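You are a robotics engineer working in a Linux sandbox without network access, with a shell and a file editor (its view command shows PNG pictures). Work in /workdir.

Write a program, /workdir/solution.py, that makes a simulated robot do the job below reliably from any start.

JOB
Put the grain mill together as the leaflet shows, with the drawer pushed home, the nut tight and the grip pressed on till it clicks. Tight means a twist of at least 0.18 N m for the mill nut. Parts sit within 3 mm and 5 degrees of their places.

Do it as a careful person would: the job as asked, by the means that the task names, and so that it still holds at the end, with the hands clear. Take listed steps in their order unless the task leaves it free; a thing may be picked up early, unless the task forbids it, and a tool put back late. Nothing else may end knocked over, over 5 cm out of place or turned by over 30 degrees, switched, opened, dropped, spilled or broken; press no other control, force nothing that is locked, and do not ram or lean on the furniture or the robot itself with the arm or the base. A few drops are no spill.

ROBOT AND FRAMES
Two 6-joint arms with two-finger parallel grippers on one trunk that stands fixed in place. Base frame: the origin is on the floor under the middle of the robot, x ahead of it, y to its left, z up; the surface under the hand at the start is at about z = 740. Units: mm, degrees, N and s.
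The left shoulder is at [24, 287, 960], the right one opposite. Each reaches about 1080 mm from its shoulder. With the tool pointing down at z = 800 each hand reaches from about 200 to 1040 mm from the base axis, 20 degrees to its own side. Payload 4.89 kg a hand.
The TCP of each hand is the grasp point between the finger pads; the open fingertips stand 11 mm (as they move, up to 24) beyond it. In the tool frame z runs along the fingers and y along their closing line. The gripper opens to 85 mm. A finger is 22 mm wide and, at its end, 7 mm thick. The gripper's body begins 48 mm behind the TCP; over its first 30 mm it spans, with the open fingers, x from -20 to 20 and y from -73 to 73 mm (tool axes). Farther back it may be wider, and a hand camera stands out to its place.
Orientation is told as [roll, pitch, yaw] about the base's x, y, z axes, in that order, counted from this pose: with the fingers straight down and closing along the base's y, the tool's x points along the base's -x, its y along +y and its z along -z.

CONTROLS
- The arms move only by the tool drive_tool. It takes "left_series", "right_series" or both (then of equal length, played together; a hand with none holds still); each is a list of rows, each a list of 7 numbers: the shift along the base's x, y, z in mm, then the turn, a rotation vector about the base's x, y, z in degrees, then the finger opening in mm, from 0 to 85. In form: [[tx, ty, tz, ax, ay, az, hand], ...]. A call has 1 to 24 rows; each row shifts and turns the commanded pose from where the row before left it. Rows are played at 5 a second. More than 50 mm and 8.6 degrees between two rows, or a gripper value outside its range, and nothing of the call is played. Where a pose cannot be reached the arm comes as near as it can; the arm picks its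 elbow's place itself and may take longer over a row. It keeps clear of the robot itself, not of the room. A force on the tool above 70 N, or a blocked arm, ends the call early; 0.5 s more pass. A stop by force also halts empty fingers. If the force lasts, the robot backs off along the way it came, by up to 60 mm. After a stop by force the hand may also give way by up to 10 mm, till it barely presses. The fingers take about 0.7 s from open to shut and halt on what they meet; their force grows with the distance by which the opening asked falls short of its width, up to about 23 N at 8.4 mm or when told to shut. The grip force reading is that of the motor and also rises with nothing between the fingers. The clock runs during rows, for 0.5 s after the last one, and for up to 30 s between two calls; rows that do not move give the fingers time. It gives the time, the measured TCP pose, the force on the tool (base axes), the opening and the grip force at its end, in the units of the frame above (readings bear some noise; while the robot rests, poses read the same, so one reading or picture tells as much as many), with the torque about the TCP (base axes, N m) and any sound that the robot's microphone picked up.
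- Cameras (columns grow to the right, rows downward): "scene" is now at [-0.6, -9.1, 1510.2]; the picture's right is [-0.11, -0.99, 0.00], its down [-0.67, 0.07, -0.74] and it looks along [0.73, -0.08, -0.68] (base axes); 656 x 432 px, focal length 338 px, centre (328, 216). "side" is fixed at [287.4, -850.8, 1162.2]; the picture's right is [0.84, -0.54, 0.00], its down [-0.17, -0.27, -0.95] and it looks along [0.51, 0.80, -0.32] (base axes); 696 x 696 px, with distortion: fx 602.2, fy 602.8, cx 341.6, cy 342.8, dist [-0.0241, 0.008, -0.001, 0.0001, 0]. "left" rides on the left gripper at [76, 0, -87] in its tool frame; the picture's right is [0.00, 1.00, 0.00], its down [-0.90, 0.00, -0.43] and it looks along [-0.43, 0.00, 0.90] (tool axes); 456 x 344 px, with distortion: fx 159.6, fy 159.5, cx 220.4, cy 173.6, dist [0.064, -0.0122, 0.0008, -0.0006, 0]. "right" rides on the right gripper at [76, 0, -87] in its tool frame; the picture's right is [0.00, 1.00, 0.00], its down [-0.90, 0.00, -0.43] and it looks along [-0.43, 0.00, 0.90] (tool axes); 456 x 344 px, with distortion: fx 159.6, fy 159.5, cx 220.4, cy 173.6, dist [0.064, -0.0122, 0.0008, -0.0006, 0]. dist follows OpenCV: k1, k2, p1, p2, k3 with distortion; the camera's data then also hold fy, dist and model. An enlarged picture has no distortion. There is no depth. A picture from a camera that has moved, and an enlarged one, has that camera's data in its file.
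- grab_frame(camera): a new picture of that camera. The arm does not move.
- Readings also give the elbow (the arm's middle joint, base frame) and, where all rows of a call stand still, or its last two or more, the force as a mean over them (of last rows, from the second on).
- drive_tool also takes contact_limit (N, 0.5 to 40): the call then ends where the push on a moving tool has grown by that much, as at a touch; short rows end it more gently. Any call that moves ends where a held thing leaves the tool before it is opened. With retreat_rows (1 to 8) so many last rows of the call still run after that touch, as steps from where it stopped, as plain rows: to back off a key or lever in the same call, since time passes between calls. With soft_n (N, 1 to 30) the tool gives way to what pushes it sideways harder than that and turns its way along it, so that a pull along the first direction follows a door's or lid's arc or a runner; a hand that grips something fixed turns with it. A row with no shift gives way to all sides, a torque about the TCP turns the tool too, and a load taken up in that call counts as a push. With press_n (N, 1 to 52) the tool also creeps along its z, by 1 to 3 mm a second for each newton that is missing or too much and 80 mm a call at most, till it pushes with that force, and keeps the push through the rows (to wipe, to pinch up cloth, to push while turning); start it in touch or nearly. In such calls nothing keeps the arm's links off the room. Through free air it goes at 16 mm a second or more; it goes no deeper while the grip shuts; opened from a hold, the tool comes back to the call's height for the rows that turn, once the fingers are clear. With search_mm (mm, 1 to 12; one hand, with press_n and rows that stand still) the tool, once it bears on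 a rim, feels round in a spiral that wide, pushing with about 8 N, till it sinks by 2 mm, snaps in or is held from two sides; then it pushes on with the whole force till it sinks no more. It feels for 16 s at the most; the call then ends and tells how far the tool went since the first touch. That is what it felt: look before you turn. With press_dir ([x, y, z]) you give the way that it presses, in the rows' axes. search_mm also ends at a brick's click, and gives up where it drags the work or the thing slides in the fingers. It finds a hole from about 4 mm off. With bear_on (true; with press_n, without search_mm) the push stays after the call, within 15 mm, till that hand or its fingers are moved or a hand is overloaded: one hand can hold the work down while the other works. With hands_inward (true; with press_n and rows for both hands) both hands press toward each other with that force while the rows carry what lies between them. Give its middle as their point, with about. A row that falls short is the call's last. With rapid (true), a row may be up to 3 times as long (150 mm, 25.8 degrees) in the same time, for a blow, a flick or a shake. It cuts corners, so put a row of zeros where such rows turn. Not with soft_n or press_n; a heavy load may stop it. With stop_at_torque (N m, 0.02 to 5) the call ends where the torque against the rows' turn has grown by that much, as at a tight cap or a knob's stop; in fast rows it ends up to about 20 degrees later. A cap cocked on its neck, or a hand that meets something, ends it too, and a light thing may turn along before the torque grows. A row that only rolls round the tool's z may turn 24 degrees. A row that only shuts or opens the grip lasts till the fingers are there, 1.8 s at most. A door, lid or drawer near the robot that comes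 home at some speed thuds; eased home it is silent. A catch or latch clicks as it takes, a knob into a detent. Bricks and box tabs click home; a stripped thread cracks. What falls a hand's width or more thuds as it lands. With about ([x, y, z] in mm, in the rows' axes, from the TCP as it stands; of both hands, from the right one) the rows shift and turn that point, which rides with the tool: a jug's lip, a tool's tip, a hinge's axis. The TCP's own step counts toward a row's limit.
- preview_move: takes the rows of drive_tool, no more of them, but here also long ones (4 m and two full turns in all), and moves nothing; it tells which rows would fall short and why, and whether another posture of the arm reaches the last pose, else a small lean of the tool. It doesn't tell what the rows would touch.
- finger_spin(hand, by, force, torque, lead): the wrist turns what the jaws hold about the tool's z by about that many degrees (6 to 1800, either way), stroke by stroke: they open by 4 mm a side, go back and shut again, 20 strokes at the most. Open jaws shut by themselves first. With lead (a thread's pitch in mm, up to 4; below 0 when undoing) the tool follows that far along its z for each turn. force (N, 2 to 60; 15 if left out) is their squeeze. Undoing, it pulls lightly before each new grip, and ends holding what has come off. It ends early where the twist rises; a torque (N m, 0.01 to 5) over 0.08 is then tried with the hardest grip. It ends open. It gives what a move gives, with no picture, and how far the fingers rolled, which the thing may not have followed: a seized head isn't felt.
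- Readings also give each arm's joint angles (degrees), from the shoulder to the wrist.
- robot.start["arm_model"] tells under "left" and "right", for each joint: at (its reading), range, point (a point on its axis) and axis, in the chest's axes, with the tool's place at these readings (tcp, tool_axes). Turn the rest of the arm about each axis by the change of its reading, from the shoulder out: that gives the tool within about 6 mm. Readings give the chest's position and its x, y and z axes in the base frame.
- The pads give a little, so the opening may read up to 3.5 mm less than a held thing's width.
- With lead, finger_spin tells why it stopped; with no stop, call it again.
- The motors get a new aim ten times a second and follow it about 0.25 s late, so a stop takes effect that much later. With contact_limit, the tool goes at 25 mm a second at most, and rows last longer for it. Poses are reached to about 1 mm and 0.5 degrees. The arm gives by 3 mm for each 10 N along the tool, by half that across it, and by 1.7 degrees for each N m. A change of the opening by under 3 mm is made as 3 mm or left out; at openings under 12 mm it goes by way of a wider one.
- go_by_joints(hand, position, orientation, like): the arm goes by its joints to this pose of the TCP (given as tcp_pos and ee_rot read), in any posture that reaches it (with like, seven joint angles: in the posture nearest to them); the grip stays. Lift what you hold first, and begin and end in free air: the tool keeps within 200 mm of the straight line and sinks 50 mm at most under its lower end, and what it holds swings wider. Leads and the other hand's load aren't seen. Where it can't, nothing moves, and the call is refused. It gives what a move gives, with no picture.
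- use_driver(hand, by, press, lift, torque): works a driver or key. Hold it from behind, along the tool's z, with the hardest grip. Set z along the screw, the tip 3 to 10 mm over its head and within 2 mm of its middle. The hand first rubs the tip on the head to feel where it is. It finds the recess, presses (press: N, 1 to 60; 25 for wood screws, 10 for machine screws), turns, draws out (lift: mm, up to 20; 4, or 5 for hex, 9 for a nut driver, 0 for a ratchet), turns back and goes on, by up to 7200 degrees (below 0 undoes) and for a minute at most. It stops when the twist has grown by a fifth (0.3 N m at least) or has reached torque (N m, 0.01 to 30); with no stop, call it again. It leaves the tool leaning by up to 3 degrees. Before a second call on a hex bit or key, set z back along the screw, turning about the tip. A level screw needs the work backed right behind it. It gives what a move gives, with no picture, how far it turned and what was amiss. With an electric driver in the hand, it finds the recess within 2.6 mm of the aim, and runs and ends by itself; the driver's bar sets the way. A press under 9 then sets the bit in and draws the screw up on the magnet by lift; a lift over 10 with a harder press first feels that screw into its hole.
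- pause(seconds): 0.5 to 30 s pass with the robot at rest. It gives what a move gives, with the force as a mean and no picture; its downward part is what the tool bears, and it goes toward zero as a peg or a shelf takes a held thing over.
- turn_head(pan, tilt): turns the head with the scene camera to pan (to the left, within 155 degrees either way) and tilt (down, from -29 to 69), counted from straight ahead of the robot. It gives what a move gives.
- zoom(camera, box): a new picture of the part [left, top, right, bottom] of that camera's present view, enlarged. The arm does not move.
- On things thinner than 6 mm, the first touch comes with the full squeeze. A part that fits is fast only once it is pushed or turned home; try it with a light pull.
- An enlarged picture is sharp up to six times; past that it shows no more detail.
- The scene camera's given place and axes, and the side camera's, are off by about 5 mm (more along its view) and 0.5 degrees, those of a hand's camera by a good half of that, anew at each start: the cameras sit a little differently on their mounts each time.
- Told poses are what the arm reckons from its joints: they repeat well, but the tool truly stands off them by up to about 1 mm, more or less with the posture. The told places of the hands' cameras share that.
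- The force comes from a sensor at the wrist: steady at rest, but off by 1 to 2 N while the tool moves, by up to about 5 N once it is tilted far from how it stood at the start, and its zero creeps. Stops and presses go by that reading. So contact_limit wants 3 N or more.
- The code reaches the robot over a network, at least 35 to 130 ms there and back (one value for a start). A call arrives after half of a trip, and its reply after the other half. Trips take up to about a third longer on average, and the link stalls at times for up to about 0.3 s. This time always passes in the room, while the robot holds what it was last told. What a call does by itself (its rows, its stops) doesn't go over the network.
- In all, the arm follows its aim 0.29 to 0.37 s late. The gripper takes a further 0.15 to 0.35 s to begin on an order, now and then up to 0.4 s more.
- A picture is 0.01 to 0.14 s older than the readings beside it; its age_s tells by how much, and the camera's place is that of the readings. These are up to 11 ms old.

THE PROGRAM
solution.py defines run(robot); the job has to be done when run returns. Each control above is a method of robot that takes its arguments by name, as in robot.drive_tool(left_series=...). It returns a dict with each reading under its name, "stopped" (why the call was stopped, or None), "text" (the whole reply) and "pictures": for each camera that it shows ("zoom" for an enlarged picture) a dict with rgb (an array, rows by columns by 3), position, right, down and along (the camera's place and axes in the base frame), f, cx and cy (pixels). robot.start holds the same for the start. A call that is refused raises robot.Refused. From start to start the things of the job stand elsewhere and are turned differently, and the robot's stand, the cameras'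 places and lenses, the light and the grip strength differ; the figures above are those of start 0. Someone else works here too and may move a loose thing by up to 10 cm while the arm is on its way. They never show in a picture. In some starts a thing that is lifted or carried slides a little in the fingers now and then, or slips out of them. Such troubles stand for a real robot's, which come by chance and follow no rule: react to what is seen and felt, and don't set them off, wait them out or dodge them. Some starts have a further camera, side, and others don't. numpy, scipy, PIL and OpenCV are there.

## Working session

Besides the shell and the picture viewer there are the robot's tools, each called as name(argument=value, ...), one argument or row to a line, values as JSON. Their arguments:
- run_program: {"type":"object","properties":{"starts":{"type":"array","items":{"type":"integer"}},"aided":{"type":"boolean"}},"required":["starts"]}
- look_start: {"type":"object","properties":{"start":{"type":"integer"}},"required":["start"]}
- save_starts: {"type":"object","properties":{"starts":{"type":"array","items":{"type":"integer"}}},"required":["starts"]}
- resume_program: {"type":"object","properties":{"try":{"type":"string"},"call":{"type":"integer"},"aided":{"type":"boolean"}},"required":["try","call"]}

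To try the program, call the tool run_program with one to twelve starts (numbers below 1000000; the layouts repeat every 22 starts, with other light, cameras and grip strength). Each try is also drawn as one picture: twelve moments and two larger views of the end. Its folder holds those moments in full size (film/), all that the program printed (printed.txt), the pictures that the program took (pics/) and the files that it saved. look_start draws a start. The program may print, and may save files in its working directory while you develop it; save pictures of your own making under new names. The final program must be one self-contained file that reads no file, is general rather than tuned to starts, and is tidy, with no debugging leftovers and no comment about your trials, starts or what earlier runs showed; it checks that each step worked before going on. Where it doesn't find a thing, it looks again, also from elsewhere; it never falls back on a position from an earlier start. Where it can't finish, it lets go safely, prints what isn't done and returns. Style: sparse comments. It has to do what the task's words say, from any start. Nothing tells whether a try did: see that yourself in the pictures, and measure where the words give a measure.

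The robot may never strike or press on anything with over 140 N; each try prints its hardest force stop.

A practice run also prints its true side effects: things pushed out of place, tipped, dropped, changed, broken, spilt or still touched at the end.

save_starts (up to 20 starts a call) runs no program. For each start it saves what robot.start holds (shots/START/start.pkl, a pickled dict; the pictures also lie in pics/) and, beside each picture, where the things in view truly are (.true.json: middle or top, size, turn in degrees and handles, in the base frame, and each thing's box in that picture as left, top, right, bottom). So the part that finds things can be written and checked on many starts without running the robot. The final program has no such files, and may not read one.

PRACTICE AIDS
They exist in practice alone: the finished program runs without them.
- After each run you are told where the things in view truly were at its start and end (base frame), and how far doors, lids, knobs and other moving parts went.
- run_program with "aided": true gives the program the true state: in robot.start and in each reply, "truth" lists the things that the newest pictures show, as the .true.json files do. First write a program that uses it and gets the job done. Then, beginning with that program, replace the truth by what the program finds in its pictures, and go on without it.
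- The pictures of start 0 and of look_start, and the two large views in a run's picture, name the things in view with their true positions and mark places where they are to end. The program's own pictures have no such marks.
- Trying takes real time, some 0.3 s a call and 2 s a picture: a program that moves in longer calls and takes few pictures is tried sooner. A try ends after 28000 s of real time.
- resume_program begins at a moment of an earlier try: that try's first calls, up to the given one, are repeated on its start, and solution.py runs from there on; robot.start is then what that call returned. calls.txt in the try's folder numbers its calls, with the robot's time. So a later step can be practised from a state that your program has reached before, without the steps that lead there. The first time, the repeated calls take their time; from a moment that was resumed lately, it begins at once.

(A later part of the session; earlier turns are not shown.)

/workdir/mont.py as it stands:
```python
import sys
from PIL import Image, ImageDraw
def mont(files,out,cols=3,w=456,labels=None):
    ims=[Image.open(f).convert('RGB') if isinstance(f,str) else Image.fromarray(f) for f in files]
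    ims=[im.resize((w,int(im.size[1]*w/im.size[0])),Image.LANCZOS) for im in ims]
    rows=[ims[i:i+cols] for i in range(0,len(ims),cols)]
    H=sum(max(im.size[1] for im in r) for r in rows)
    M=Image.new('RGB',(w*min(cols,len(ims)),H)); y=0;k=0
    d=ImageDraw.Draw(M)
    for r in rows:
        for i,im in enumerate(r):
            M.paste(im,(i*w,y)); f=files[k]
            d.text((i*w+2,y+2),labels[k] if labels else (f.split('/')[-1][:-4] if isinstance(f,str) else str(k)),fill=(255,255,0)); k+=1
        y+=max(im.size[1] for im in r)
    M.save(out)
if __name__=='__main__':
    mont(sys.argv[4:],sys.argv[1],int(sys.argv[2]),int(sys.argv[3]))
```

```bash
cd /workdir; grep -v -E "feel.*None|^ *[0-9.]+ still|STATE|notch" runs/024_start2/log.txt | sed -n 15,200p | cut -c1-170 | grep -v -E "^ +(File|raise|self|c\.|\^)" | head -110; grep -n "left the tool" runs/024_start2/replies.txt | cut -c1-60
```

```text
  78.2 find washer 0.61 ERR[-1.  -1.  -0.3] yaw88.8 t0
  78.2 move [-163.5    0.     0. ] 20.0
  78.2 plan housing 0.1 left [-0.04 -0.67 -0.74]
 117.9 closed housing 8.0 28.8 [-3.7  1.7  0.5] [-0.8  0.6  0.1]
 133.3 mill housing 0.83 [ 0.  -0.1  0.8] -15.6 ERR[1.  0.5 0.5] yaw0.1 t0
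 134.8 plan drawer 3.3 left [-0. -0. -1.]
 140.9 study drawer 0.82 0.86 moved [1.2 0.7 1. ] tilt 0.2 ERR[ 1.  -0.1  1.1] yaw0.1 t0
 143.1 study drawer 0.8 0.85 moved [1.1 0.9 1.1] tilt 0.3 ERR[1.  0.1 1.2] yaw0.2 t0
 143.1 plan drawer 3.0 left [-0.  0. -1.]
 151.9 closed drawer 8.0 28.9 [-0.2 -1.3  0.4] [-0.2  0.4 -0. ]
 153.3 lifted 0.0 [-0.5 -0.6 -0.1] [ 0.09 -0.08 -0.01]
 153.3 SETBACK the drawer slipped out of the fingers
 179.5 find drawer 0.55 ERR[ 0.2 -0.7 -0.3] yaw-0.3 t0
 179.5 find rests 0.52 
 179.5 plan drawer 3.1 right [-0. -0. -1.]
 189.2 study drawer 0.8 0.86 moved [-0.8  0.1  2.3] tilt 0.1 ERR[-0.6 -0.5  1.9] yaw-0.4 t0
 191.4 study drawer 0.4 0.12 moved [-1.7  1.3  3.2] tilt 1.9 ERR[-22.   23.    2.3] yaw0.6 t0
 191.4 SETBACK the drawer is not where it was
 214.4 find drawer 0.49 ERR[ 0.7 -1.6  0.3] yaw-0.3 t0
 214.4 find rests 0.62 
 214.4 find crank 0.39 ERR[ 0.5 -1.  -1.1] yaw0.1 t0
 214.4 plan drawer 3.0 right [ 0.  0. -1.]
 223.8 study drawer 0.82 0.87 moved [-2.5  1.   1.6] tilt 0.1 ERR[-1.7 -0.6  1.9] yaw0.0 t0
 226.0 study drawer 0.78 0.86 moved [-2.5  1.2  0.6] tilt 0.3 ERR[-1.6 -0.3  1.1] yaw-0.0 t0
 226.0 plan drawer 3.0 right [-0. -0. -1.]
 235.0 closed drawer 8.0 28.5 [ 0.8 -0.2  0.4] [ 0.2  0.3 -0.1]
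 236.8 lifted 8.0 [ 1.  -0.1 -1.5] [ 0.04  0.14 -0.01]
 242.6 mill housing 0.75 [-0.7  0.8  0.4] -0.0 ERR[-0.3 -0.5  0.6] yaw0.5 t0
 244.9 load drawer 0.52 [4.43 1.5  7.4 ] [-2.   0.9  1.1] ERR[-0.2  1.9  6.4] yaw-1.8 t8
 247.3 SETBACK stopped in row 1 (right hand): the held thing left the tool; the commanded pose is now the measured one
 255.3 SETBACK the drawer slipped out of the fingers
 280.2 find drawer 0.39 ERR[ 1.2 -1.4 -2.7] yaw0.5 t10
 280.2 find rests 0.57 
 280.2 plan drawer 3.4 left [-0.09  0.03 -1.  ]
 294.8 study drawer 0.8 0.85 moved [-3.   1.6  1.9] tilt 10.1 ERR[ 0.7 -0.3  1.7] yaw0.0 t10
 297.0 study drawer 0.73 0.79 moved [-2.9  1.9  1.1] tilt 10.5 ERR[ 1.  -0.1  1.1] yaw0.0 t10
 297.0 plan drawer 3.0 left [-0.17  0.05 -0.98]
 306.0 closed drawer 8.0 28.6 [-0.9 -1.   3.4] [ 0.4 -0.3  0.7]
 307.8 lifted 8.0 [-0.7  0.2 -1. ] [-0.04 -0.13 -0.01]
 312.2 mill housing 0.7 [0.3 1.2 0. ] -0.6 ERR[1.4 0.9 0.4] yaw-0.1 t0
 314.5 load drawer 0.69 [-0.43 -0.73  0.04] [-0.2  0.2  0.2] ERR[1.5 1.  0.3] yaw-0.2 t0
 349.9 feel [-40.7  14.1   0.1] stopped in row 5  [722.7 108.2 798.4] [ 1.6 -0.7  0. ] 0.0
 349.9 pushed [ 1.  -0.5  0.2]
 358.0 mill housing 0.7 [-2.4 -2.  -0.6] 0.2 ERR[-1.  -1.2 -0.2] yaw0.0 t0
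 358.0 confirm drawer 0.55 [ 1.3 -0.9  0. ] 0.2 -0.2 ERR[-1.6 -0.2 -1. ] yaw-0.2 t0
 359.3 plan bed stone 0.7 left [ 0.58  0.36 -0.73]
 373.1 study bed stone 0.86 0.89 moved [-1.3 -0.9  0.6] tilt 0.4 ERR[-0.2 -0.2  1. ] yaw157.2 t0
 375.3 study bed stone 0.87 0.9 moved [-1.1 -0.9  0.3] tilt 0.6 ERR[-0.  -0.2  0.7] yaw157.2 t0
 379.9 slot [ 0.    0.37  0.17 -0.14 -0.13  0.  ] ERR[-0.  -0.2  0.7] yaw-179.3 t0
 379.9 plan bed stone 0.2 left [ 0.52  0.45 -0.73]
 384.4 study bed stone 0.88 0.91 moved [ 0.2  0.1 -0.1] tilt 0.6 ERR[ 0.1 -0.2  0.6] yaw-179.3 t0
 393.9 closed bed stone 56.0 29.1 [-0.5 -0.5  0. ] [0.2 0.2 0.6]
 395.7 lifted 56.0 [-0.8 -1.2 -2.2] [ 0.17 -0.19  0.02]
 402.4 mill housing 0.85 [2.4 0.3 0.3] 0.0 ERR[ 1.4 -0.8  0.1] yaw0.1 t0
 402.4 tip 0.56 [ 0.13  0.14 -0.07]
 404.6 load bed stone 0.73 [-2.22  0.92  1.59] [0.3 2.2 0.3] ERR[ 1.4 -1.1  0.2] yaw179.8 t4
 408.1 feel [  -0.    -0.  -115.9] stopped in row 8  [638.2 128.  951.1] [ 0.4 -1.5  0.6] 56.0
 410.6 feel [ -0.  -0. -16.] stopped in row 6  [637.8 128.3 951.3] [-0.3 -1.2  1.1] 56.0
 410.6 bears bed stone [ -0.3   0.1 100.1] [-0.3 -1.2  1.1]
 424.8 feel [ -0.   -0.  -10.1] stopped in row 9  [638.2 128.2 852.7] [-1.  -0.7  0.5] 56.0
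 427.2 feel [-0.  -0.  -7.2] stopped in row 5  [638.2 128.  852.7] [-0.3 -0.5  0.8] 56.0
 427.2 bears bed stone [ 0.1 -0.2  1.5] [-0.3 -0.5  0.8]
 434.0 mill housing 0.76 [-0.1 -0.5  0.2] 0.0 ERR[ 1.4 -1.3  0.2] yaw0.1 t0
 434.0 confirm bed stone 0.77 [0.6 0.2 1. ] 0.8 -0.0 ERR[ 1.5 -0.7  0.6] yaw-179.9 t0
 435.2 plan runner 1.2 left [-0. -0. -1.]
 440.1 study runner 0.69 0.77 moved [0.3 0.3 0.7] tilt 0.2 ERR[1.3 0.4 0.6] yaw120.8 t0
 442.3 study runner 0.66 0.81 moved [-0.1  0.2  0.9] tilt 0.1 ERR[0.9 0.4 0.8] yaw121.1 t0
 442.3 plan runner 1.2 left [-0.  0. -1.]
 451.3 closed runner 24.0 29.1 [-1.3 -0.1  0.8] [ 0.1 -0.1 -0.4]
 453.1 lifted 24.0 [ 0.2 -0.6 -5. ] [ 0.1   0.03 -0.02]
 460.1 mill housing 0.83 [0.4 1.4 0.6] -0.1 ERR[1.6 0.2 0.8] yaw-0.0 t0
 460.1 tip 0.59 [-0.07  0.04  0.03]
 462.2 load runner 0.7 [ 0.12  0.41 -0.24] [-0.1 -0.2  0.6] ERR[1.1 0.2 1.7] yaw120.6 t0
 468.4 feel [ -0.   -0.  -94.8] stopped in row 7  [638.8 135.1 992.7] [-0.1  0.  -2. ] 24.0
 479.7 feel [ -0.   -0.  -10.8] stopped in row 10 [638.8 134.7 908.9] [ 0.   0.2 -2.8] 24.0
 482.1 feel [-0.  -0.  -5.9] stopped in row 6  [638.6 134.7 908.7] [ 0.5 -0.4 -2.3] 24.0
 482.1 bears runner [-0.3 -0.1  0.8] [ 0.5 -0.4 -2.3]
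 488.9 mill housing 0.79 [ 0.  -0.  -0.4] 0.1 ERR[1.4 0.2 0.4] yaw0.1 t0
 488.9 confirm runner 0.68 [ 0.  -0.3 -0.2] 0.3 -0.4 ERR[ 1.3 -0.2 -0.3] yaw119.7 t0
 490.2 plan hopper 1.2 left [ 0. -0. -1.]
 494.5 study hopper 0.65 0.77 moved [ 1.4 -0.4 -0.4] tilt 0.7 ERR[ 1.7  0.1 -0. ] yaw106.1 t0
 496.9 study hopper 0.69 0.82 moved [ 0.4 -0.   0.1] tilt 0.2 ERR[1.2 0.3 0.5] yaw106.1 t0
 496.9 plan hopper 1.2 left [ 0.  0. -1.]
 506.3 closed hopper 4.8 26.7 [ 0.9  0.6 -0.1] [-0.2  0.7 -0.2]
 508.1 lifted 4.8 [ 0.  -0.4 -3. ] [ 0.1   0.12 -0.02]
 514.8 mill housing 0.75 [ 0.3 -0.4  0.6] 0.1 ERR[ 1.6 -0.1  1. ] yaw0.2 t0
 514.8 tip 0.52 [ 0.11 -0.   -0.04]
 516.9 load hopper 0.66 [-0.12 -0.68  0.87] [0.9 0.2 0. ] ERR[ 0.9 -0.1  1. ] yaw106.2 t1
 530.8 feel [-0.  -0.  -8.9] stopped in row 7  [600.1 168.  927.5] [ 0.7 -0.3 -1.6] 2.8
 533.3 feel [-0.  -0.  -7.3] stopped in row 6  [600.1 167.9 927.7] [-0.1 -0.5 -2. ] 2.8
 533.3 bears hopper [-0.1  0.4  2.3] [-0.1 -0.5 -2. ]
 552.7 feel [-0.  -0.  -4.8] stopped in row 4  [600.8 169.8 927.3] [-1.5 -1.4 -2.4] 2.0
 552.7 SETBACK the hopper slipped out of the fingers
 563.5 SETBACK the arm did not get through: stopped in row 16 (left hand): the held thing left the tool; the commanded pose is now the measured one
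 569.4 HEARD thud, thud
 584.0 find housing 0.49 ERR[-0.4 -0.8  0.5] yaw0.2 t0
 584.0 find board:1 0.73 ERR[-1.2 -0.4 -0.1] yaw179.8 t0
 584.0 find hopper 0.07 ERR[ 111.5 -336.7  748. ] yaw-38.0 t79
 584.0 find rests 0.58 
 584.0 find crank 0.38 ERR[ 0.8 -1.5 -1.1] yaw0.0 t0
 584.0 SETBACK the hopper is not to be seen
 616.3 find hopper 0.04 ERR[ 116.  -284.7  752.1] yaw-46.9 t79
 616.3 find rests 0.58 
 616.3 SETBACK the hopper is not to be seen
 642.2 find hopper 0.02 ERR[ 432.9 -326.6  749. ] yaw-44.8 t79
 642.2 find rests 0.6 
 642.2 SETBACK the hopper is not to be seen
 645.5 Traceback (most recent call last):
    ~~~~~~~~~~~~^^^^^^^^^^^^^^^^^^^^^
<run_path>.Setback: too many setbacks
45:78 drive_tool {} time_s: 153.3; left_tcp_pos: [786.0, -13
79:161 drive_tool {} time_s: 247.3; left_tcp_pos: [419.7, 54
213:365 drive_tool {} time_s: 563.5; left_tcp_pos: [640.0, 1
```

View /workdir/runs/024_start2/film.png

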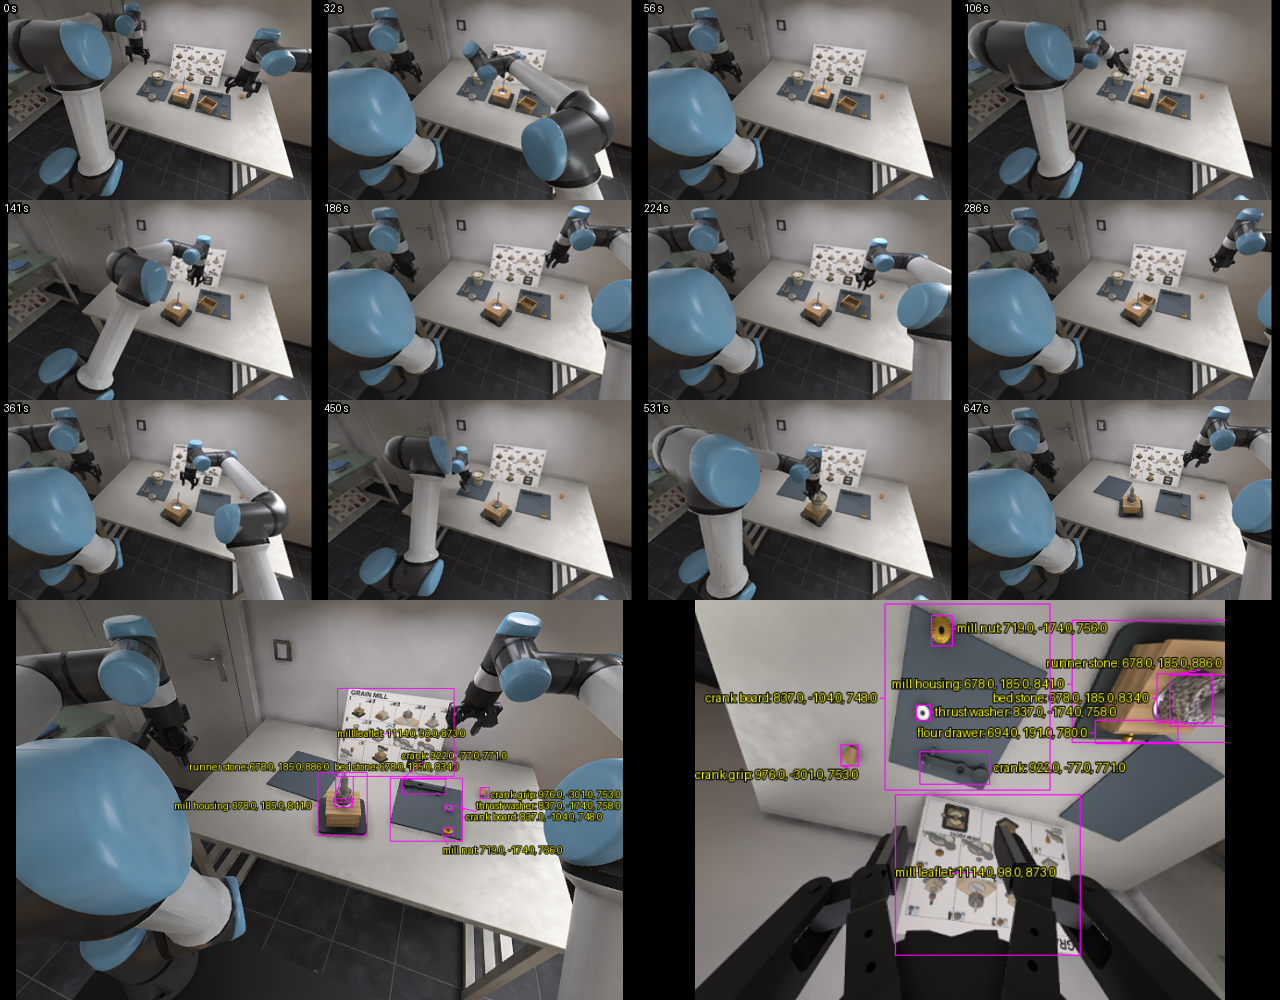

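```bash
cd /workdir; cat > dev/lg.sh <<'EOF'
#!/bin/bash
# lg.sh run start from-pattern [n]
grep -v -E "feel|^ *[0-9.]+ (still|tip|notch)|^ +[A-Za-z~^]|^<run" /workdir/runs/$1_start$2/log.txt | awk -v p="$3" 'f||$0~p{f=1;print}' | cut -c1-${5:-150} | head -${4:-60}
EOF
chmod +x dev/lg.sh; for s in 0 1 2 3 4 5; do echo == $s; grep -h " load " runs/024_start$s/log.txt | cut -c1-110; done
```

```text
== 0
 186.0 load drawer 0.74 [-0.37  1.01  0.47] [ 0.2 -0.1  0.1] ERR[-0.4  0.4 -0.1] yaw-0.0 t1
 334.1 load bed stone 0.88 [-0.22 -1.23 -0.32] [-0.5 -0.  -0.5] ERR[-1.8 -0.1  0.2] yaw0.8 t1
 395.4 load runner 0.74 [ 0.35 -1.03 -0.69] [ 0.1 -0.3  0.1] ERR[-0.6 -1.3  1.6] yaw59.7 t0
 452.9 load hopper 0.71 [-2.58  1.13  1.17] [-1.3  0.7 -0. ] ERR[-0.1 -1.2  1.8] yaw-41.4 t2
 514.2 load crank 0.83 [ 0.06 -1.65 -0.24] [ 0.3 -0.1  0.4] ERR[-1.5 -0.2  0.5] yaw-0.5 t0
 609.2 load washer 0.87 [-0.18  0.29  0.28] [ 0.2  1.2 -0. ] ERR[-1.7 -0.   0.2] yaw90.8 t1
== 1
 169.1 load drawer 0.77 [-0.07  0.46  5.75] [ 0.5  0.4 -0.2] ERR[ 1.2 -1.5  1.3] yaw0.6 t1
 247.7 load bed stone 0.87 [ 0.64 -0.8  -1.24] [ 0.1 -0.3 -0.1] ERR[ 0.8 -2.8  1.1] yaw-179.0 t0
 316.2 load runner 0.73 [ 1.18  0.43 -0.14] [-0.5  0.1 -0.2] ERR[-0.1  2.   1.4] yaw120.0 t1
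 364.9 load hopper 0.7 [ 0.52 -0.79  0.57] [ 0.6  0.4 -0. ] ERR[0.4 1.7 1.2] yaw6.8 t1
 486.6 load crank 0.79 [ 1.61 -0.22 -0.43] [0.4 0.1 0.2] ERR[ 0.3 -2.1  2.2] yaw0.7 t0
 540.9 load washer 0.86 [-0.26 -1.22 -0.83] [-0.1 -0.3  0. ] ERR[ 1.  -1.2  0.9] yaw88.4 t0
 769.3 load nut 0.75 [-0.15  0.1  -0.04] [-0.7 -0.2  0. ] ERR[ 0.5 -1.5  0.9] yaw128.0 t4
 979.1 load grip 0.91 [-0.3  -0.28  0.97] [ 0.2 -0.3  0.2] ERR[ 0.1 -0.1  0.8] yaw163.7 t1
== 2
 244.9 load drawer 0.52 [4.43 1.5  7.4 ] [-2.   0.9  1.1] ERR[-0.2  1.9  6.4] yaw-1.8 t8
 314.5 load drawer 0.69 [-0.43 -0.73  0.04] [-0.2  0.2  0.2] ERR[1.5 1.  0.3] yaw-0.2 t0
 404.6 load bed stone 0.73 [-2.22  0.92  1.59] [0.3 2.2 0.3] ERR[ 1.4 -1.1  0.2] yaw179.8 t4
 462.2 load runner 0.7 [ 0.12  0.41 -0.24] [-0.1 -0.2  0.6] ERR[1.1 0.2 1.7] yaw120.6 t0
 516.9 load hopper 0.66 [-0.12 -0.68  0.87] [0.9 0.2 0. ] ERR[ 0.9 -0.1  1. ] yaw106.2 t1
== 3
 167.6 load drawer 0.76 [-0.97 -1.39  0.06] [-0.3  0.   0. ] ERR[ 0.6 -1.4  0.5] yaw-0.3 t0
 257.9 load bed stone 0.83 [-0.75  0.97 -1.  ] [0.1 0.4 0.1] ERR[-0.  -1.7  0.6] yaw1.1 t0
 318.4 load runner 0.77 [ 0.59  0.85 -0.87] [ 0.  -0.  -1.4] ERR[-0.2  1.1  2.2] yaw118.8 t0
 378.5 load hopper 0.74 [ 1.35 -0.46  0.09] [ 0.5 -0.1  0. ] ERR[0.7 1.  1.6] yaw-34.5 t0
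 443.3 load crank 0.81 [-1.25  0.11  0.73] [-4.5  0.3  1.7] ERR[ 0.7 -0.4  0.9] yaw-0.1 t5
 551.2 load washer 0.82 [-0.02 -1.38 -0.  ] [-0.2  0.   0. ] ERR[ 1.4 -0.4 -1. ] yaw67.8 t180
 596.7 load nut 0.74 [-0.3  -1.08  0.7 ] [-0.8  3.1  0. ] ERR[ 0.5 -0.5 -0.5] yaw34.8 t3
 828.1 load grip 0.86 [-0.12 -0.98 -0.7 ] [-0.4 -0.7  1.8] ERR[ 0.7 -1.6  0.8] yaw-164.0 t3
== 4
 176.3 load drawer 0.77 [0.04 0.82 0.8 ] [-0.   0.1 -0.2] ERR[-0.8 -1.7  0.7] yaw0.0 t1
 265.6 load bed stone 0.83 [0.42 0.59 1.13] [0.1 0.1 0.1] ERR[-0.8 -0.9  1.2] yaw0.7 t0
 326.0 load runner 0.71 [ 0.38 -0.07  0.27] [ 0.2 -0.5  0.4] ERR[-0.4  0.3  2.2] yaw120.7 t0
 387.6 load hopper 0.71 [ 0.32 -1.05  0.82] [ 0.7 -0.8  0. ] ERR[-0.3  0.7  2. ] yaw9.5 t1
 449.7 load crank 0.83 [ 0.34 -0.17 -0.41] [-0.  -0.6  0.4] ERR[-0.1 -0.6  1.6] yaw0.3 t0
 665.7 load washer 0.89 [ 2.07 -0.12  0.73] [-0.1 -0.6  0. ] ERR[-0.2 -1.7  1.7] yaw113.5 t3
 716.2 load nut 0.74 [-0.53  0.02  0.49] [-0.3  2.5  0. ] ERR[-0.2 -1.3 -0.3] yaw-20.7 t0
 944.3 load grip 0.91 [-0.53 -0.39 -0.31] [-0.2 -0.1 -0.3] ERR[ 1.  -1.6 -0.1] yaw-165.9 t1
== 5
 186.2 load drawer 0.74 [1.88 1.03 0.02] [0.4 0.  0.1] ERR[0.8 1.3 0.4] yaw-0.0 t0
 274.2 load bed stone 0.8 [-0.44  0.56 -1.24] [ 0.4 -0.3  0.3] ERR[-1.3  0.2  3.1] yaw-178.5 t0
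 334.7 load runner 0.75 [ 0.57  0.71 -0.33] [-0.1 -0.3 -0.1] ERR[-0.8 -1.1  2.4] yaw120.5 t0
 391.0 load hopper 0.71 [0.15 2.1  1.42] [-1.1  0.2  0. ] ERR[-0.6 -0.8  2. ] yaw-59.2 t1
 453.1 load crank 0.74 [ 0.17 -0.93 -0.2 ] [0.6 0.  0.1] ERR[0.4 0.4 0.5] yaw-0.0 t0
 540.9 load crank 0.74 [ 0.52  0.99 -0.93] [-0.8 -0.5  0.7] ERR[0.6 0.9 0.5] yaw-0.1 t1
```

```bash
cd /workdir; for s in 0 1 3 4 5; do echo == $s; dev/lg.sh 024 $s before_washer 100 | grep -E "washer|SETB" | grep -v -E "STATE" | head -24; done
```

```text
== 0
 534.0 plan washer 4.2 right [ 0.  0. -1.]
 539.3 study washer 0.9 0.94 moved [-0.3  0.2  0.9] tilt 1.0 ERR[-1.4  0.6  0.5] yaw90.0 t0
 541.8 study washer 0.88 0.92 moved [-0.3  0.3  1. ] tilt 1.1 ERR[-1.4  0.6  0.6] yaw90.0 t0
 541.8 plan washer 4.2 right [-0. -0. -1.]
 549.8 closed washer 0.0 13.3 [-1.6 -0.4  5.3] [-0.1  0.5  2.2]
 553.4 SETBACK the fingers did not close on the washer
 577.6 plan washer 4.2 right [-0. -0. -1.]
 583.6 study washer 0.89 0.93 moved [ 0.3 -0.4 -1.2] tilt 1.7 ERR[-0.4  0.1 -0.6] yaw92.0 t0
 586.0 study washer 0.87 0.91 moved [-0.5 -0.6 -0.1] tilt 2.0 ERR[-1.2 -0.   0.6] yaw92.1 t0
 586.0 plan washer 4.2 right [-0.  0. -1.]
 596.4 closed washer 25.1 22.9 [ 0.  -0.7  0.7] [ 0.7 -0.5 -0.6]
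 609.2 load washer 0.87 [-0.18  0.29  0.28] [ 0.2  1.2 -0. ] ERR[-1.7 -0.   0.2] yaw90.8 t1
 621.0 bears washer [ 0.2  0.4 -0.8] [-0.2 -0.3  0.6]
 628.8 confirm washer 0.88 [ 0.1  0.5 -0.6] 0.8 0.0 ERR[-1.4 -0.3  0.3] yaw89.9 t0
 726.0 SETBACK no grasp suits the nut
 845.2 SETBACK no grasp suits the nut
== 1
 512.9 plan washer 4.2 right [-0. -0. -1.]
 517.6 study washer 0.69 0.76 moved [ 1.5 -2.3 -0.3] tilt 1.3 ERR[ 1.2 -0.5 -0.3] yaw88.7 t0
 519.8 study washer 0.7 0.8 moved [ 1.7 -2.3 -0.3] tilt 1.2 ERR[ 1.5 -0.6 -0.4] yaw88.7 t0
 519.8 plan washer 4.2 right [ 0. -0. -1.]
 530.7 closed washer 26.0 35.1 [0.8 0.8 1.7] [ 0.3  0.2 -0.2]
 540.9 load washer 0.86 [-0.26 -1.22 -0.83] [-0.1 -0.3  0. ] ERR[ 1.  -1.2  0.9] yaw88.4 t0
 551.4 bears washer [ 0.1  0.2 -1. ] [1.1 0.2 3.5]
 558.3 confirm washer 0.82 [-0.4 -0.5  0.5] 0.0 -0.0 ERR[ 1.2 -2.   2. ] yaw88.7 t1
 642.5 SETBACK no grasp suits the nut
 686.1 SETBACK the nut slipped out of the fingers
== 3
 463.2 plan washer 4.2 right [ 0.  0. -1.]
 467.9 study washer 0.86 0.91 moved [-0.5  0.7  0.4] tilt 1.4 ERR[ 0.5 -0.6  0.4] yaw90.6 t0
 470.2 study washer 0.84 0.9 moved [-0.5  0.6  0.4] tilt 1.7 ERR[ 0.5 -0.6  0.4] yaw90.6 t0
 470.2 plan washer 4.2 right [-0. -0. -1.]
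 480.1 closed washer 26.0 37.9 [ 0.  -0.3  1.2] [ 0.1  0.1 -0.1]
 491.1 SETBACK the washer slipped out of the fingers
 516.8 find washer 0.63 ERR[ 0.2 -0.9 -0.1] yaw67.7 t180
 516.8 plan washer 4.2 right [-0. -0. -1.]
 525.0 study washer 0.85 0.91 moved [ 1.3  0.3 -2.1] tilt 0.5 ERR[ 1.6 -0.6 -2.2] yaw67.7 t180
 527.1 study washer 0.8 0.86 moved [ 1.1  0.  -0.6] tilt 0.6 ERR[ 1.3 -0.9 -0.7] yaw67.7 t180
 527.1 plan washer 4.2 right [ 0.  0. -1.]
 538.8 closed washer 25.6 38.2 [0.2 0.3 0.7] [-0.   0.2 -0.5]
 551.2 load washer 0.82 [-0.02 -1.38 -0.  ] [-0.2  0.   0. ] ERR[ 1.4 -0.4 -1. ] yaw67.8 t180
 559.7 bears washer [ 0.1  0.4 -1.2] [-0.3 -0.6  2.8]
 567.0 confirm washer 0.84 [ 0.2  0.  -0.6] 0.1 -0.0 ERR[ 0.5 -1.1  0.6] yaw68.0 t179
== 4
 495.0 plan washer 4.2 right [-0. -0. -1.]
 500.2 study washer 0.86 0.91 moved [0.1 0.9 1.1] tilt 1.5 ERR[ 0.5 -0.7  1. ] yaw90.3 t0
 502.6 study washer 0.83 0.9 moved [ 0.5 -1.  -1.8] tilt 2.3 ERR[ 1.  -2.6 -1.9] yaw90.3 t0
 502.6 plan washer 4.5 right [-0.   -0.04 -1.  ]
 512.8 closed washer 0.0 16.1 [-1.   0.7  5.8] [0.  0.  2.8]
 516.3 SETBACK the fingers did not close on the washer
 544.2 find washer 0.65 ERR[ 1.1 -2.3 -0.2] yaw102.6 t0
 544.2 plan washer 4.2 right [ 0. -0. -1.]
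 552.5 study washer 0.86 0.94 moved [-0.8  0.8 -0.5] tilt 0.9 ERR[ 0.3 -1.5 -0.7] yaw102.6 t0
 555.0 study washer 0.85 0.9 moved [-1.9  1.6  2.3] tilt 3.0 ERR[-0.7 -0.7  2.2] yaw102.6 t0
 555.0 plan washer 4.2 right [-0.05  0.02 -1.  ]
 564.2 closed washer 0.0 17.2 [ 0.4 -0.2  2.9] [-0.1 -0.9  0.9]
 567.1 SETBACK the fingers did not close on the washer
 591.7 find washer 0.22 ERR[-0.5  5.4  4.2] yaw102.5 t30
 591.7 plan washer 4.2 right [-0.05  0.02 -1.  ]
 599.4 study washer 0.74 0.82 moved [ 1.3 -5.1 -2.5] tilt 15.4 ERR[-0.4 -2.3  1.6] yaw101.9 t30
 601.9 study washer 0.86 0.9 moved [ 2.4 -4.1 -4.6] tilt 24.9 ERR[ 0.7 -1.6 -0.6] yaw100.0 t30
 601.9 plan washer 5.0 right [-0.02  0.42 -0.91]
 605.5 study washer 0.65 0.25 moved [-0.   0.1  0.1] tilt 27.2 ERR[53.7 23.5  5.5] yaw104.9 t0
 605.5 SETBACK the washer is not where it was
 632.6 find washer 0.85 ERR[-0.1 -2.1  0.7] yaw105.9 t0
 632.6 plan washer 4.2 right [-0.  0. -1.]
 640.6 study washer 0.89 0.93 moved [-0.1  1.   0.7] tilt 0.2 ERR[-0.2 -1.1  1.4] yaw105.9 t0
 643.0 study washer 0.85 0.88 moved [-0.5  1.4  1.5] tilt 2.6 ERR[-0.5 -0.7  2.2] yaw105.9 t0
== 5
 584.1 plan washer 4.2 right [ 0.  0. -1.]
 589.2 study washer 0.87 0.91 moved [-0.2  0.8  0.6] tilt 1.5 ERR[0.4 0.5 0.3] yaw94.1 t0
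 591.6 study washer 0.86 0.9 moved [-0.1  0.5  0.1] tilt 1.4 ERR[ 0.5  0.1 -0.2] yaw94.1 t0
 591.6 plan washer 4.2 right [ 0. -0. -1.]
 602.6 closed washer 30.7 27.8 [-2.5  0.2  2.5] [-0.6 -0.  -5.2]
 605.4 SETBACK the fingers did not close on the washer
 630.2 plan washer 4.2 right [-0. -0. -1.]
 636.3 study washer 0.83 0.89 moved [ 0.2  0.  -0.3] tilt 0.8 ERR[ 1.8  0.5 -0.4] yaw94.1 t0
 638.7 study washer 0.8 0.87 moved [-0.4 -0.2  0.7] tilt 1.5 ERR[1.2 0.4 0.5] yaw94.1 t0
 638.7 plan washer 4.2 right [-0. -0. -1.]
 649.4 closed washer 8.1 28.0 [-2.2 -5.2  9.5] [ 0.4 -2.2  5.1]
 653.2 SETBACK the fingers did not close on the washer
 680.0 find washer 0.31 ERR[ 0.3  1.7 -8.6] yaw15.0 t90
 680.0 plan washer 8.0 right [ 0.07  0.12 -0.99]
 690.8 study washer 0.26 0.32 moved [ 1.5 -1.7  8.4] tilt 0.1 ERR[ 1.8  0.  -0.2] yaw15.1 t90
 690.8 SETBACK the washer is not where it was
 719.6 find washer 0.36 ERR[-268.3  327.   -18.1] yaw14.9 t90
 719.6 plan washer inf None None
 719.6 plan washer inf None None
 719.6 plan washer inf None None
 762.4 plan washer inf None None
 762.4 plan washer inf None None
 762.4 plan washer inf None None
 799.8 plan washer inf None None
```

```bash
cd /workdir; dev/lg.sh 024 0 before_nut 22; echo; dev/lg.sh 024 1 before_nut 70 | grep -v -E "inf None|find [^n]"; rm -f /tmp/m.jpg;  python mont.py /tmp/m.jpg 2 800 $(ls runs/024_start0/*setback*.jpg | sed -n 3p) $(ls runs/024_start1/*study_nut*.jpg | head -3)
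```

```text
 630.3 STATE before_nut 376
 630.3 plan nut inf None None
 630.3 plan nut inf None None
 630.3 plan nut inf None None
 630.3 plan grip 2.6 right [-0.  0. -1.]
 635.9 study grip 0.86 0.88 moved [-0.4 -0.2  0. ] tilt 77.9 ERR[-0.5  0.3  0.3] yaw-86.7 t78
 638.3 study grip 0.88 0.92 moved [-0.5 -0.3  0.3] tilt 78.0 ERR[-0.6  0.3  0.5] yaw-86.7 t78
 638.3 plan grip 1.8 right [ 0.02  0.14 -0.99]
 648.4 closed grip 29.1 22.6 [-0.4  0.   0.3] [-0.2 -0.5  0.4]
 650.5 lifted 29.1 [-0.1  0.4 -0.6] [-0.03 -0.03 -0.01]
 665.0 put down grip [ 550.62 -236.07  748.16]
 665.0 plan nut inf None None
 665.0 plan nut inf None None
 665.0 plan nut inf None None
 665.0 plan grip 0.3 right [-0.07  0.4  -0.91]
 669.0 study grip 0.9 0.91 moved [-1.1  0.6  0.9] tilt 78.4 ERR[-1.5  0.4  0.2] yaw-85.2 t78
 671.3 study grip 0.87 0.91 moved [-1.   0.8  0.8] tilt 78.4 ERR[-1.4  0.6  0.1] yaw-85.2 t78
 671.3 plan grip 0.3 right [-0.06  0.41 -0.91]
 682.3 closed grip 28.8 22.8 [-0.3 -0.7 -0.7] [-0.3 -0.8  0.1]
 684.4 lifted 28.8 [ 0.2 -0.4 -1.8] [ 0.13  0.02 -0.03]
 695.4 put down grip [ 550.48 -235.9   748.98]
 695.4 plan nut inf None None

 559.6 STATE before_nut 350
 559.6 plan grip 0.3 right [ 0.36  0.18 -0.91]
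 564.1 study grip 0.9 0.92 moved [-0.6 -1.1  2. ] tilt 78.4 ERR[ 0.2 -1.5  1.7] yaw129.0 t78
 566.3 study grip 0.88 0.88 moved [-0.8 -1.2  2.1] tilt 78.5 ERR[ 0.  -1.5  1.8] yaw129.0 t78
 566.3 plan grip 0.3 right [ 0.37  0.19 -0.91]
 575.4 closed grip 28.7 34.5 [ 0.7  0.1 -0.6] [-0.4  0.9 -0.2]
 577.3 lifted 28.7 [ 0.9  0.6 -1.6] [-0.05  0.03  0.  ]
 589.2 put down grip [ 594.57 -172.12  750.6 ]
 589.2 plan grip 0.3 right [ 0.38  0.14 -0.91]
 592.7 study grip 0.84 0.86 moved [ 0.6 -1.  -0.6] tilt 78.3 ERR[ 0.1 -2.1  1.2] yaw128.9 t78
 594.7 study grip 0.83 0.86 moved [ 0.3 -1.1 -0.1] tilt 78.3 ERR[-0.2 -2.3  1.8] yaw128.9 t78
 594.7 plan grip 0.3 right [ 0.39  0.14 -0.91]
 603.9 closed grip 28.7 35.0 [ 1.3  0.2 -0.2] [0.8 0.3 0.1]
 605.7 lifted 28.7 [ 1.1 -0.3 -1.6] [0.04 0.04 0.03]
 615.9 put down grip [ 593.83 -171.05  750.1 ]
 615.9 plan grip 0.3 right [ 0.38  0.14 -0.91]
 619.4 study grip 0.85 0.86 moved [ 1.2 -1.1 -0.1] tilt 78.3 ERR[-0.  -1.2  1.2] yaw129.3 t78
 621.4 study grip 0.84 0.87 moved [ 1.2 -1.1 -0.1] tilt 78.3 ERR[-0.  -1.1  1.2] yaw129.3 t78
 621.4 plan grip 0.3 right [ 0.39  0.14 -0.91]
 630.4 closed grip 29.2 34.9 [ 1.6  0.2 -0.8] [0.7 0.5 1.1]
 632.2 lifted 29.2 [ 1.3  0.1 -1.4] [-0.02  0.09  0.02]
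 642.5 put down grip [ 593.41 -171.02  749.32]
 642.5 SETBACK no grasp suits the nut
 643.6 STATE setback405 405
 664.3 find nut 0.59 ERR[0.6 0.4 0.1] yaw-1.3 t0
 664.3 plan nut 0.4 right [-0.  0. -1.]
 669.9 study nut 0.72 0.85 moved [ 0.6 -0.2 -0.7] tilt 6.9 ERR[ 0.6 -0.5 -0.7] yaw-1.4 t0
 672.1 study nut 0.73 0.83 moved [-0.  -0.3  1.4] tilt 7.7 ERR[ 0.4 -1.   1.5] yaw-1.4 t0
 672.1 plan nut 0.4 right [ 0.02  0.13 -0.99]
 681.6 closed nut 30.8 34.7 [0.4 0.2 1. ] [-0.5 -0.   0.6]
 683.5 lifted 30.4 [ 0.7  1.  -1.1] [-0.18  0.08 -0.01]
 686.1 HEARD thud
 686.1 SETBACK the nut slipped out of the fingers
 687.1 STATE setback446 446
 709.4 find nut 0.58 ERR[ 0.4 -0.6  0.1] yaw123.7 t0
 709.4 plan nut 2.7 right [-0.25  0.43 -0.87]
 717.5 study nut 0.86 0.9 moved [-0.3 -0.5 -0.5] tilt 2.2 ERR[-0.  -0.8 -0.4] yaw123.7 t0
 719.7 study nut 0.81 0.88 moved [ 1.4 -2.7  1.7] tilt 2.7 ERR[ 1.6 -3.   1.8] yaw123.7 t0
 719.7 plan nut 2.4 right [-0.22  0.41 -0.89]
 728.8 closed nut 27.5 34.7 [1.1 0.9 1.8] [ 0.3 -0.5 -0.6]
 730.7 lifted 27.5 [0.3 0.8 0.2] [-0.18 -0.02  0.01]
 742.3 put down nut [ 569.33 -299.74  743.35]
 742.3 plan nut 0.4 right [-0.  0. -1.]
 746.0 study nut 0.78 0.86 moved [ 0.2  1.4 -2.3] tilt 3.3 ERR[ 0.3 -1.   1.1] yaw127.2 t0
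 748.0 study nut 0.76 0.83 moved [ 0.4  1.3 -2.2] tilt 3.6 ERR[ 0.5 -1.1  1.2] yaw127.2 t0
 748.0 plan nut 0.4 right [ 0.04 -0.05 -1.  ]
 757.7 closed nut 28.1 34.6 [ 0.7  0.  -0.1] [ 1.1  0.  -0.1]
 759.5 lifted 28.1 [ 0.9  0.5 -0.8] [-0.1   0.1  -0.01]
 767.2 mill housing 0.81 [ 1.3 -2.1  0.5] 0.4 ERR[ 1.6 -1.6  1.8] yaw-0.4 t0
 769.3 load nut 0.75 [-0.15  0.1  -0.04] [-0.7 -0.2  0. ] ERR[ 0.5 -1.5  0.9] yaw128.0 t4
 778.0 bears nut [0.2 0.3 6.6] [1.2 0.5 0.8]
 820.5 spun None 720.0 [-1.1  1.1 32.9] [  0.1  -1.  -44.6]
 873.1 spun None 720.0 [-1.1  1.5 30.8] [ -0.3  -1.  -44.6]
 932.6 spun the twist at the wrist rose to the torque asked for 643.0 [-1.1  1.1 29.5] [-0.6 -0.3 28.3]
 941.9 twists [-0.06 -0.15  0.21  0.44  0.58  0.51]
 947.7 mill housing 0.88 [-0.6 -0.3  0.4] 0.1 ERR[ 0.5 -1.8  2.2] yaw-0.3 t0
 947.7 confirm nut 0.76 [-0.  -0.2 -0.3] 0.7 0.0 ERR[ 0.5 -2.   1.6] yaw-41.3 t0
 949.0 STATE before_grip 538
```

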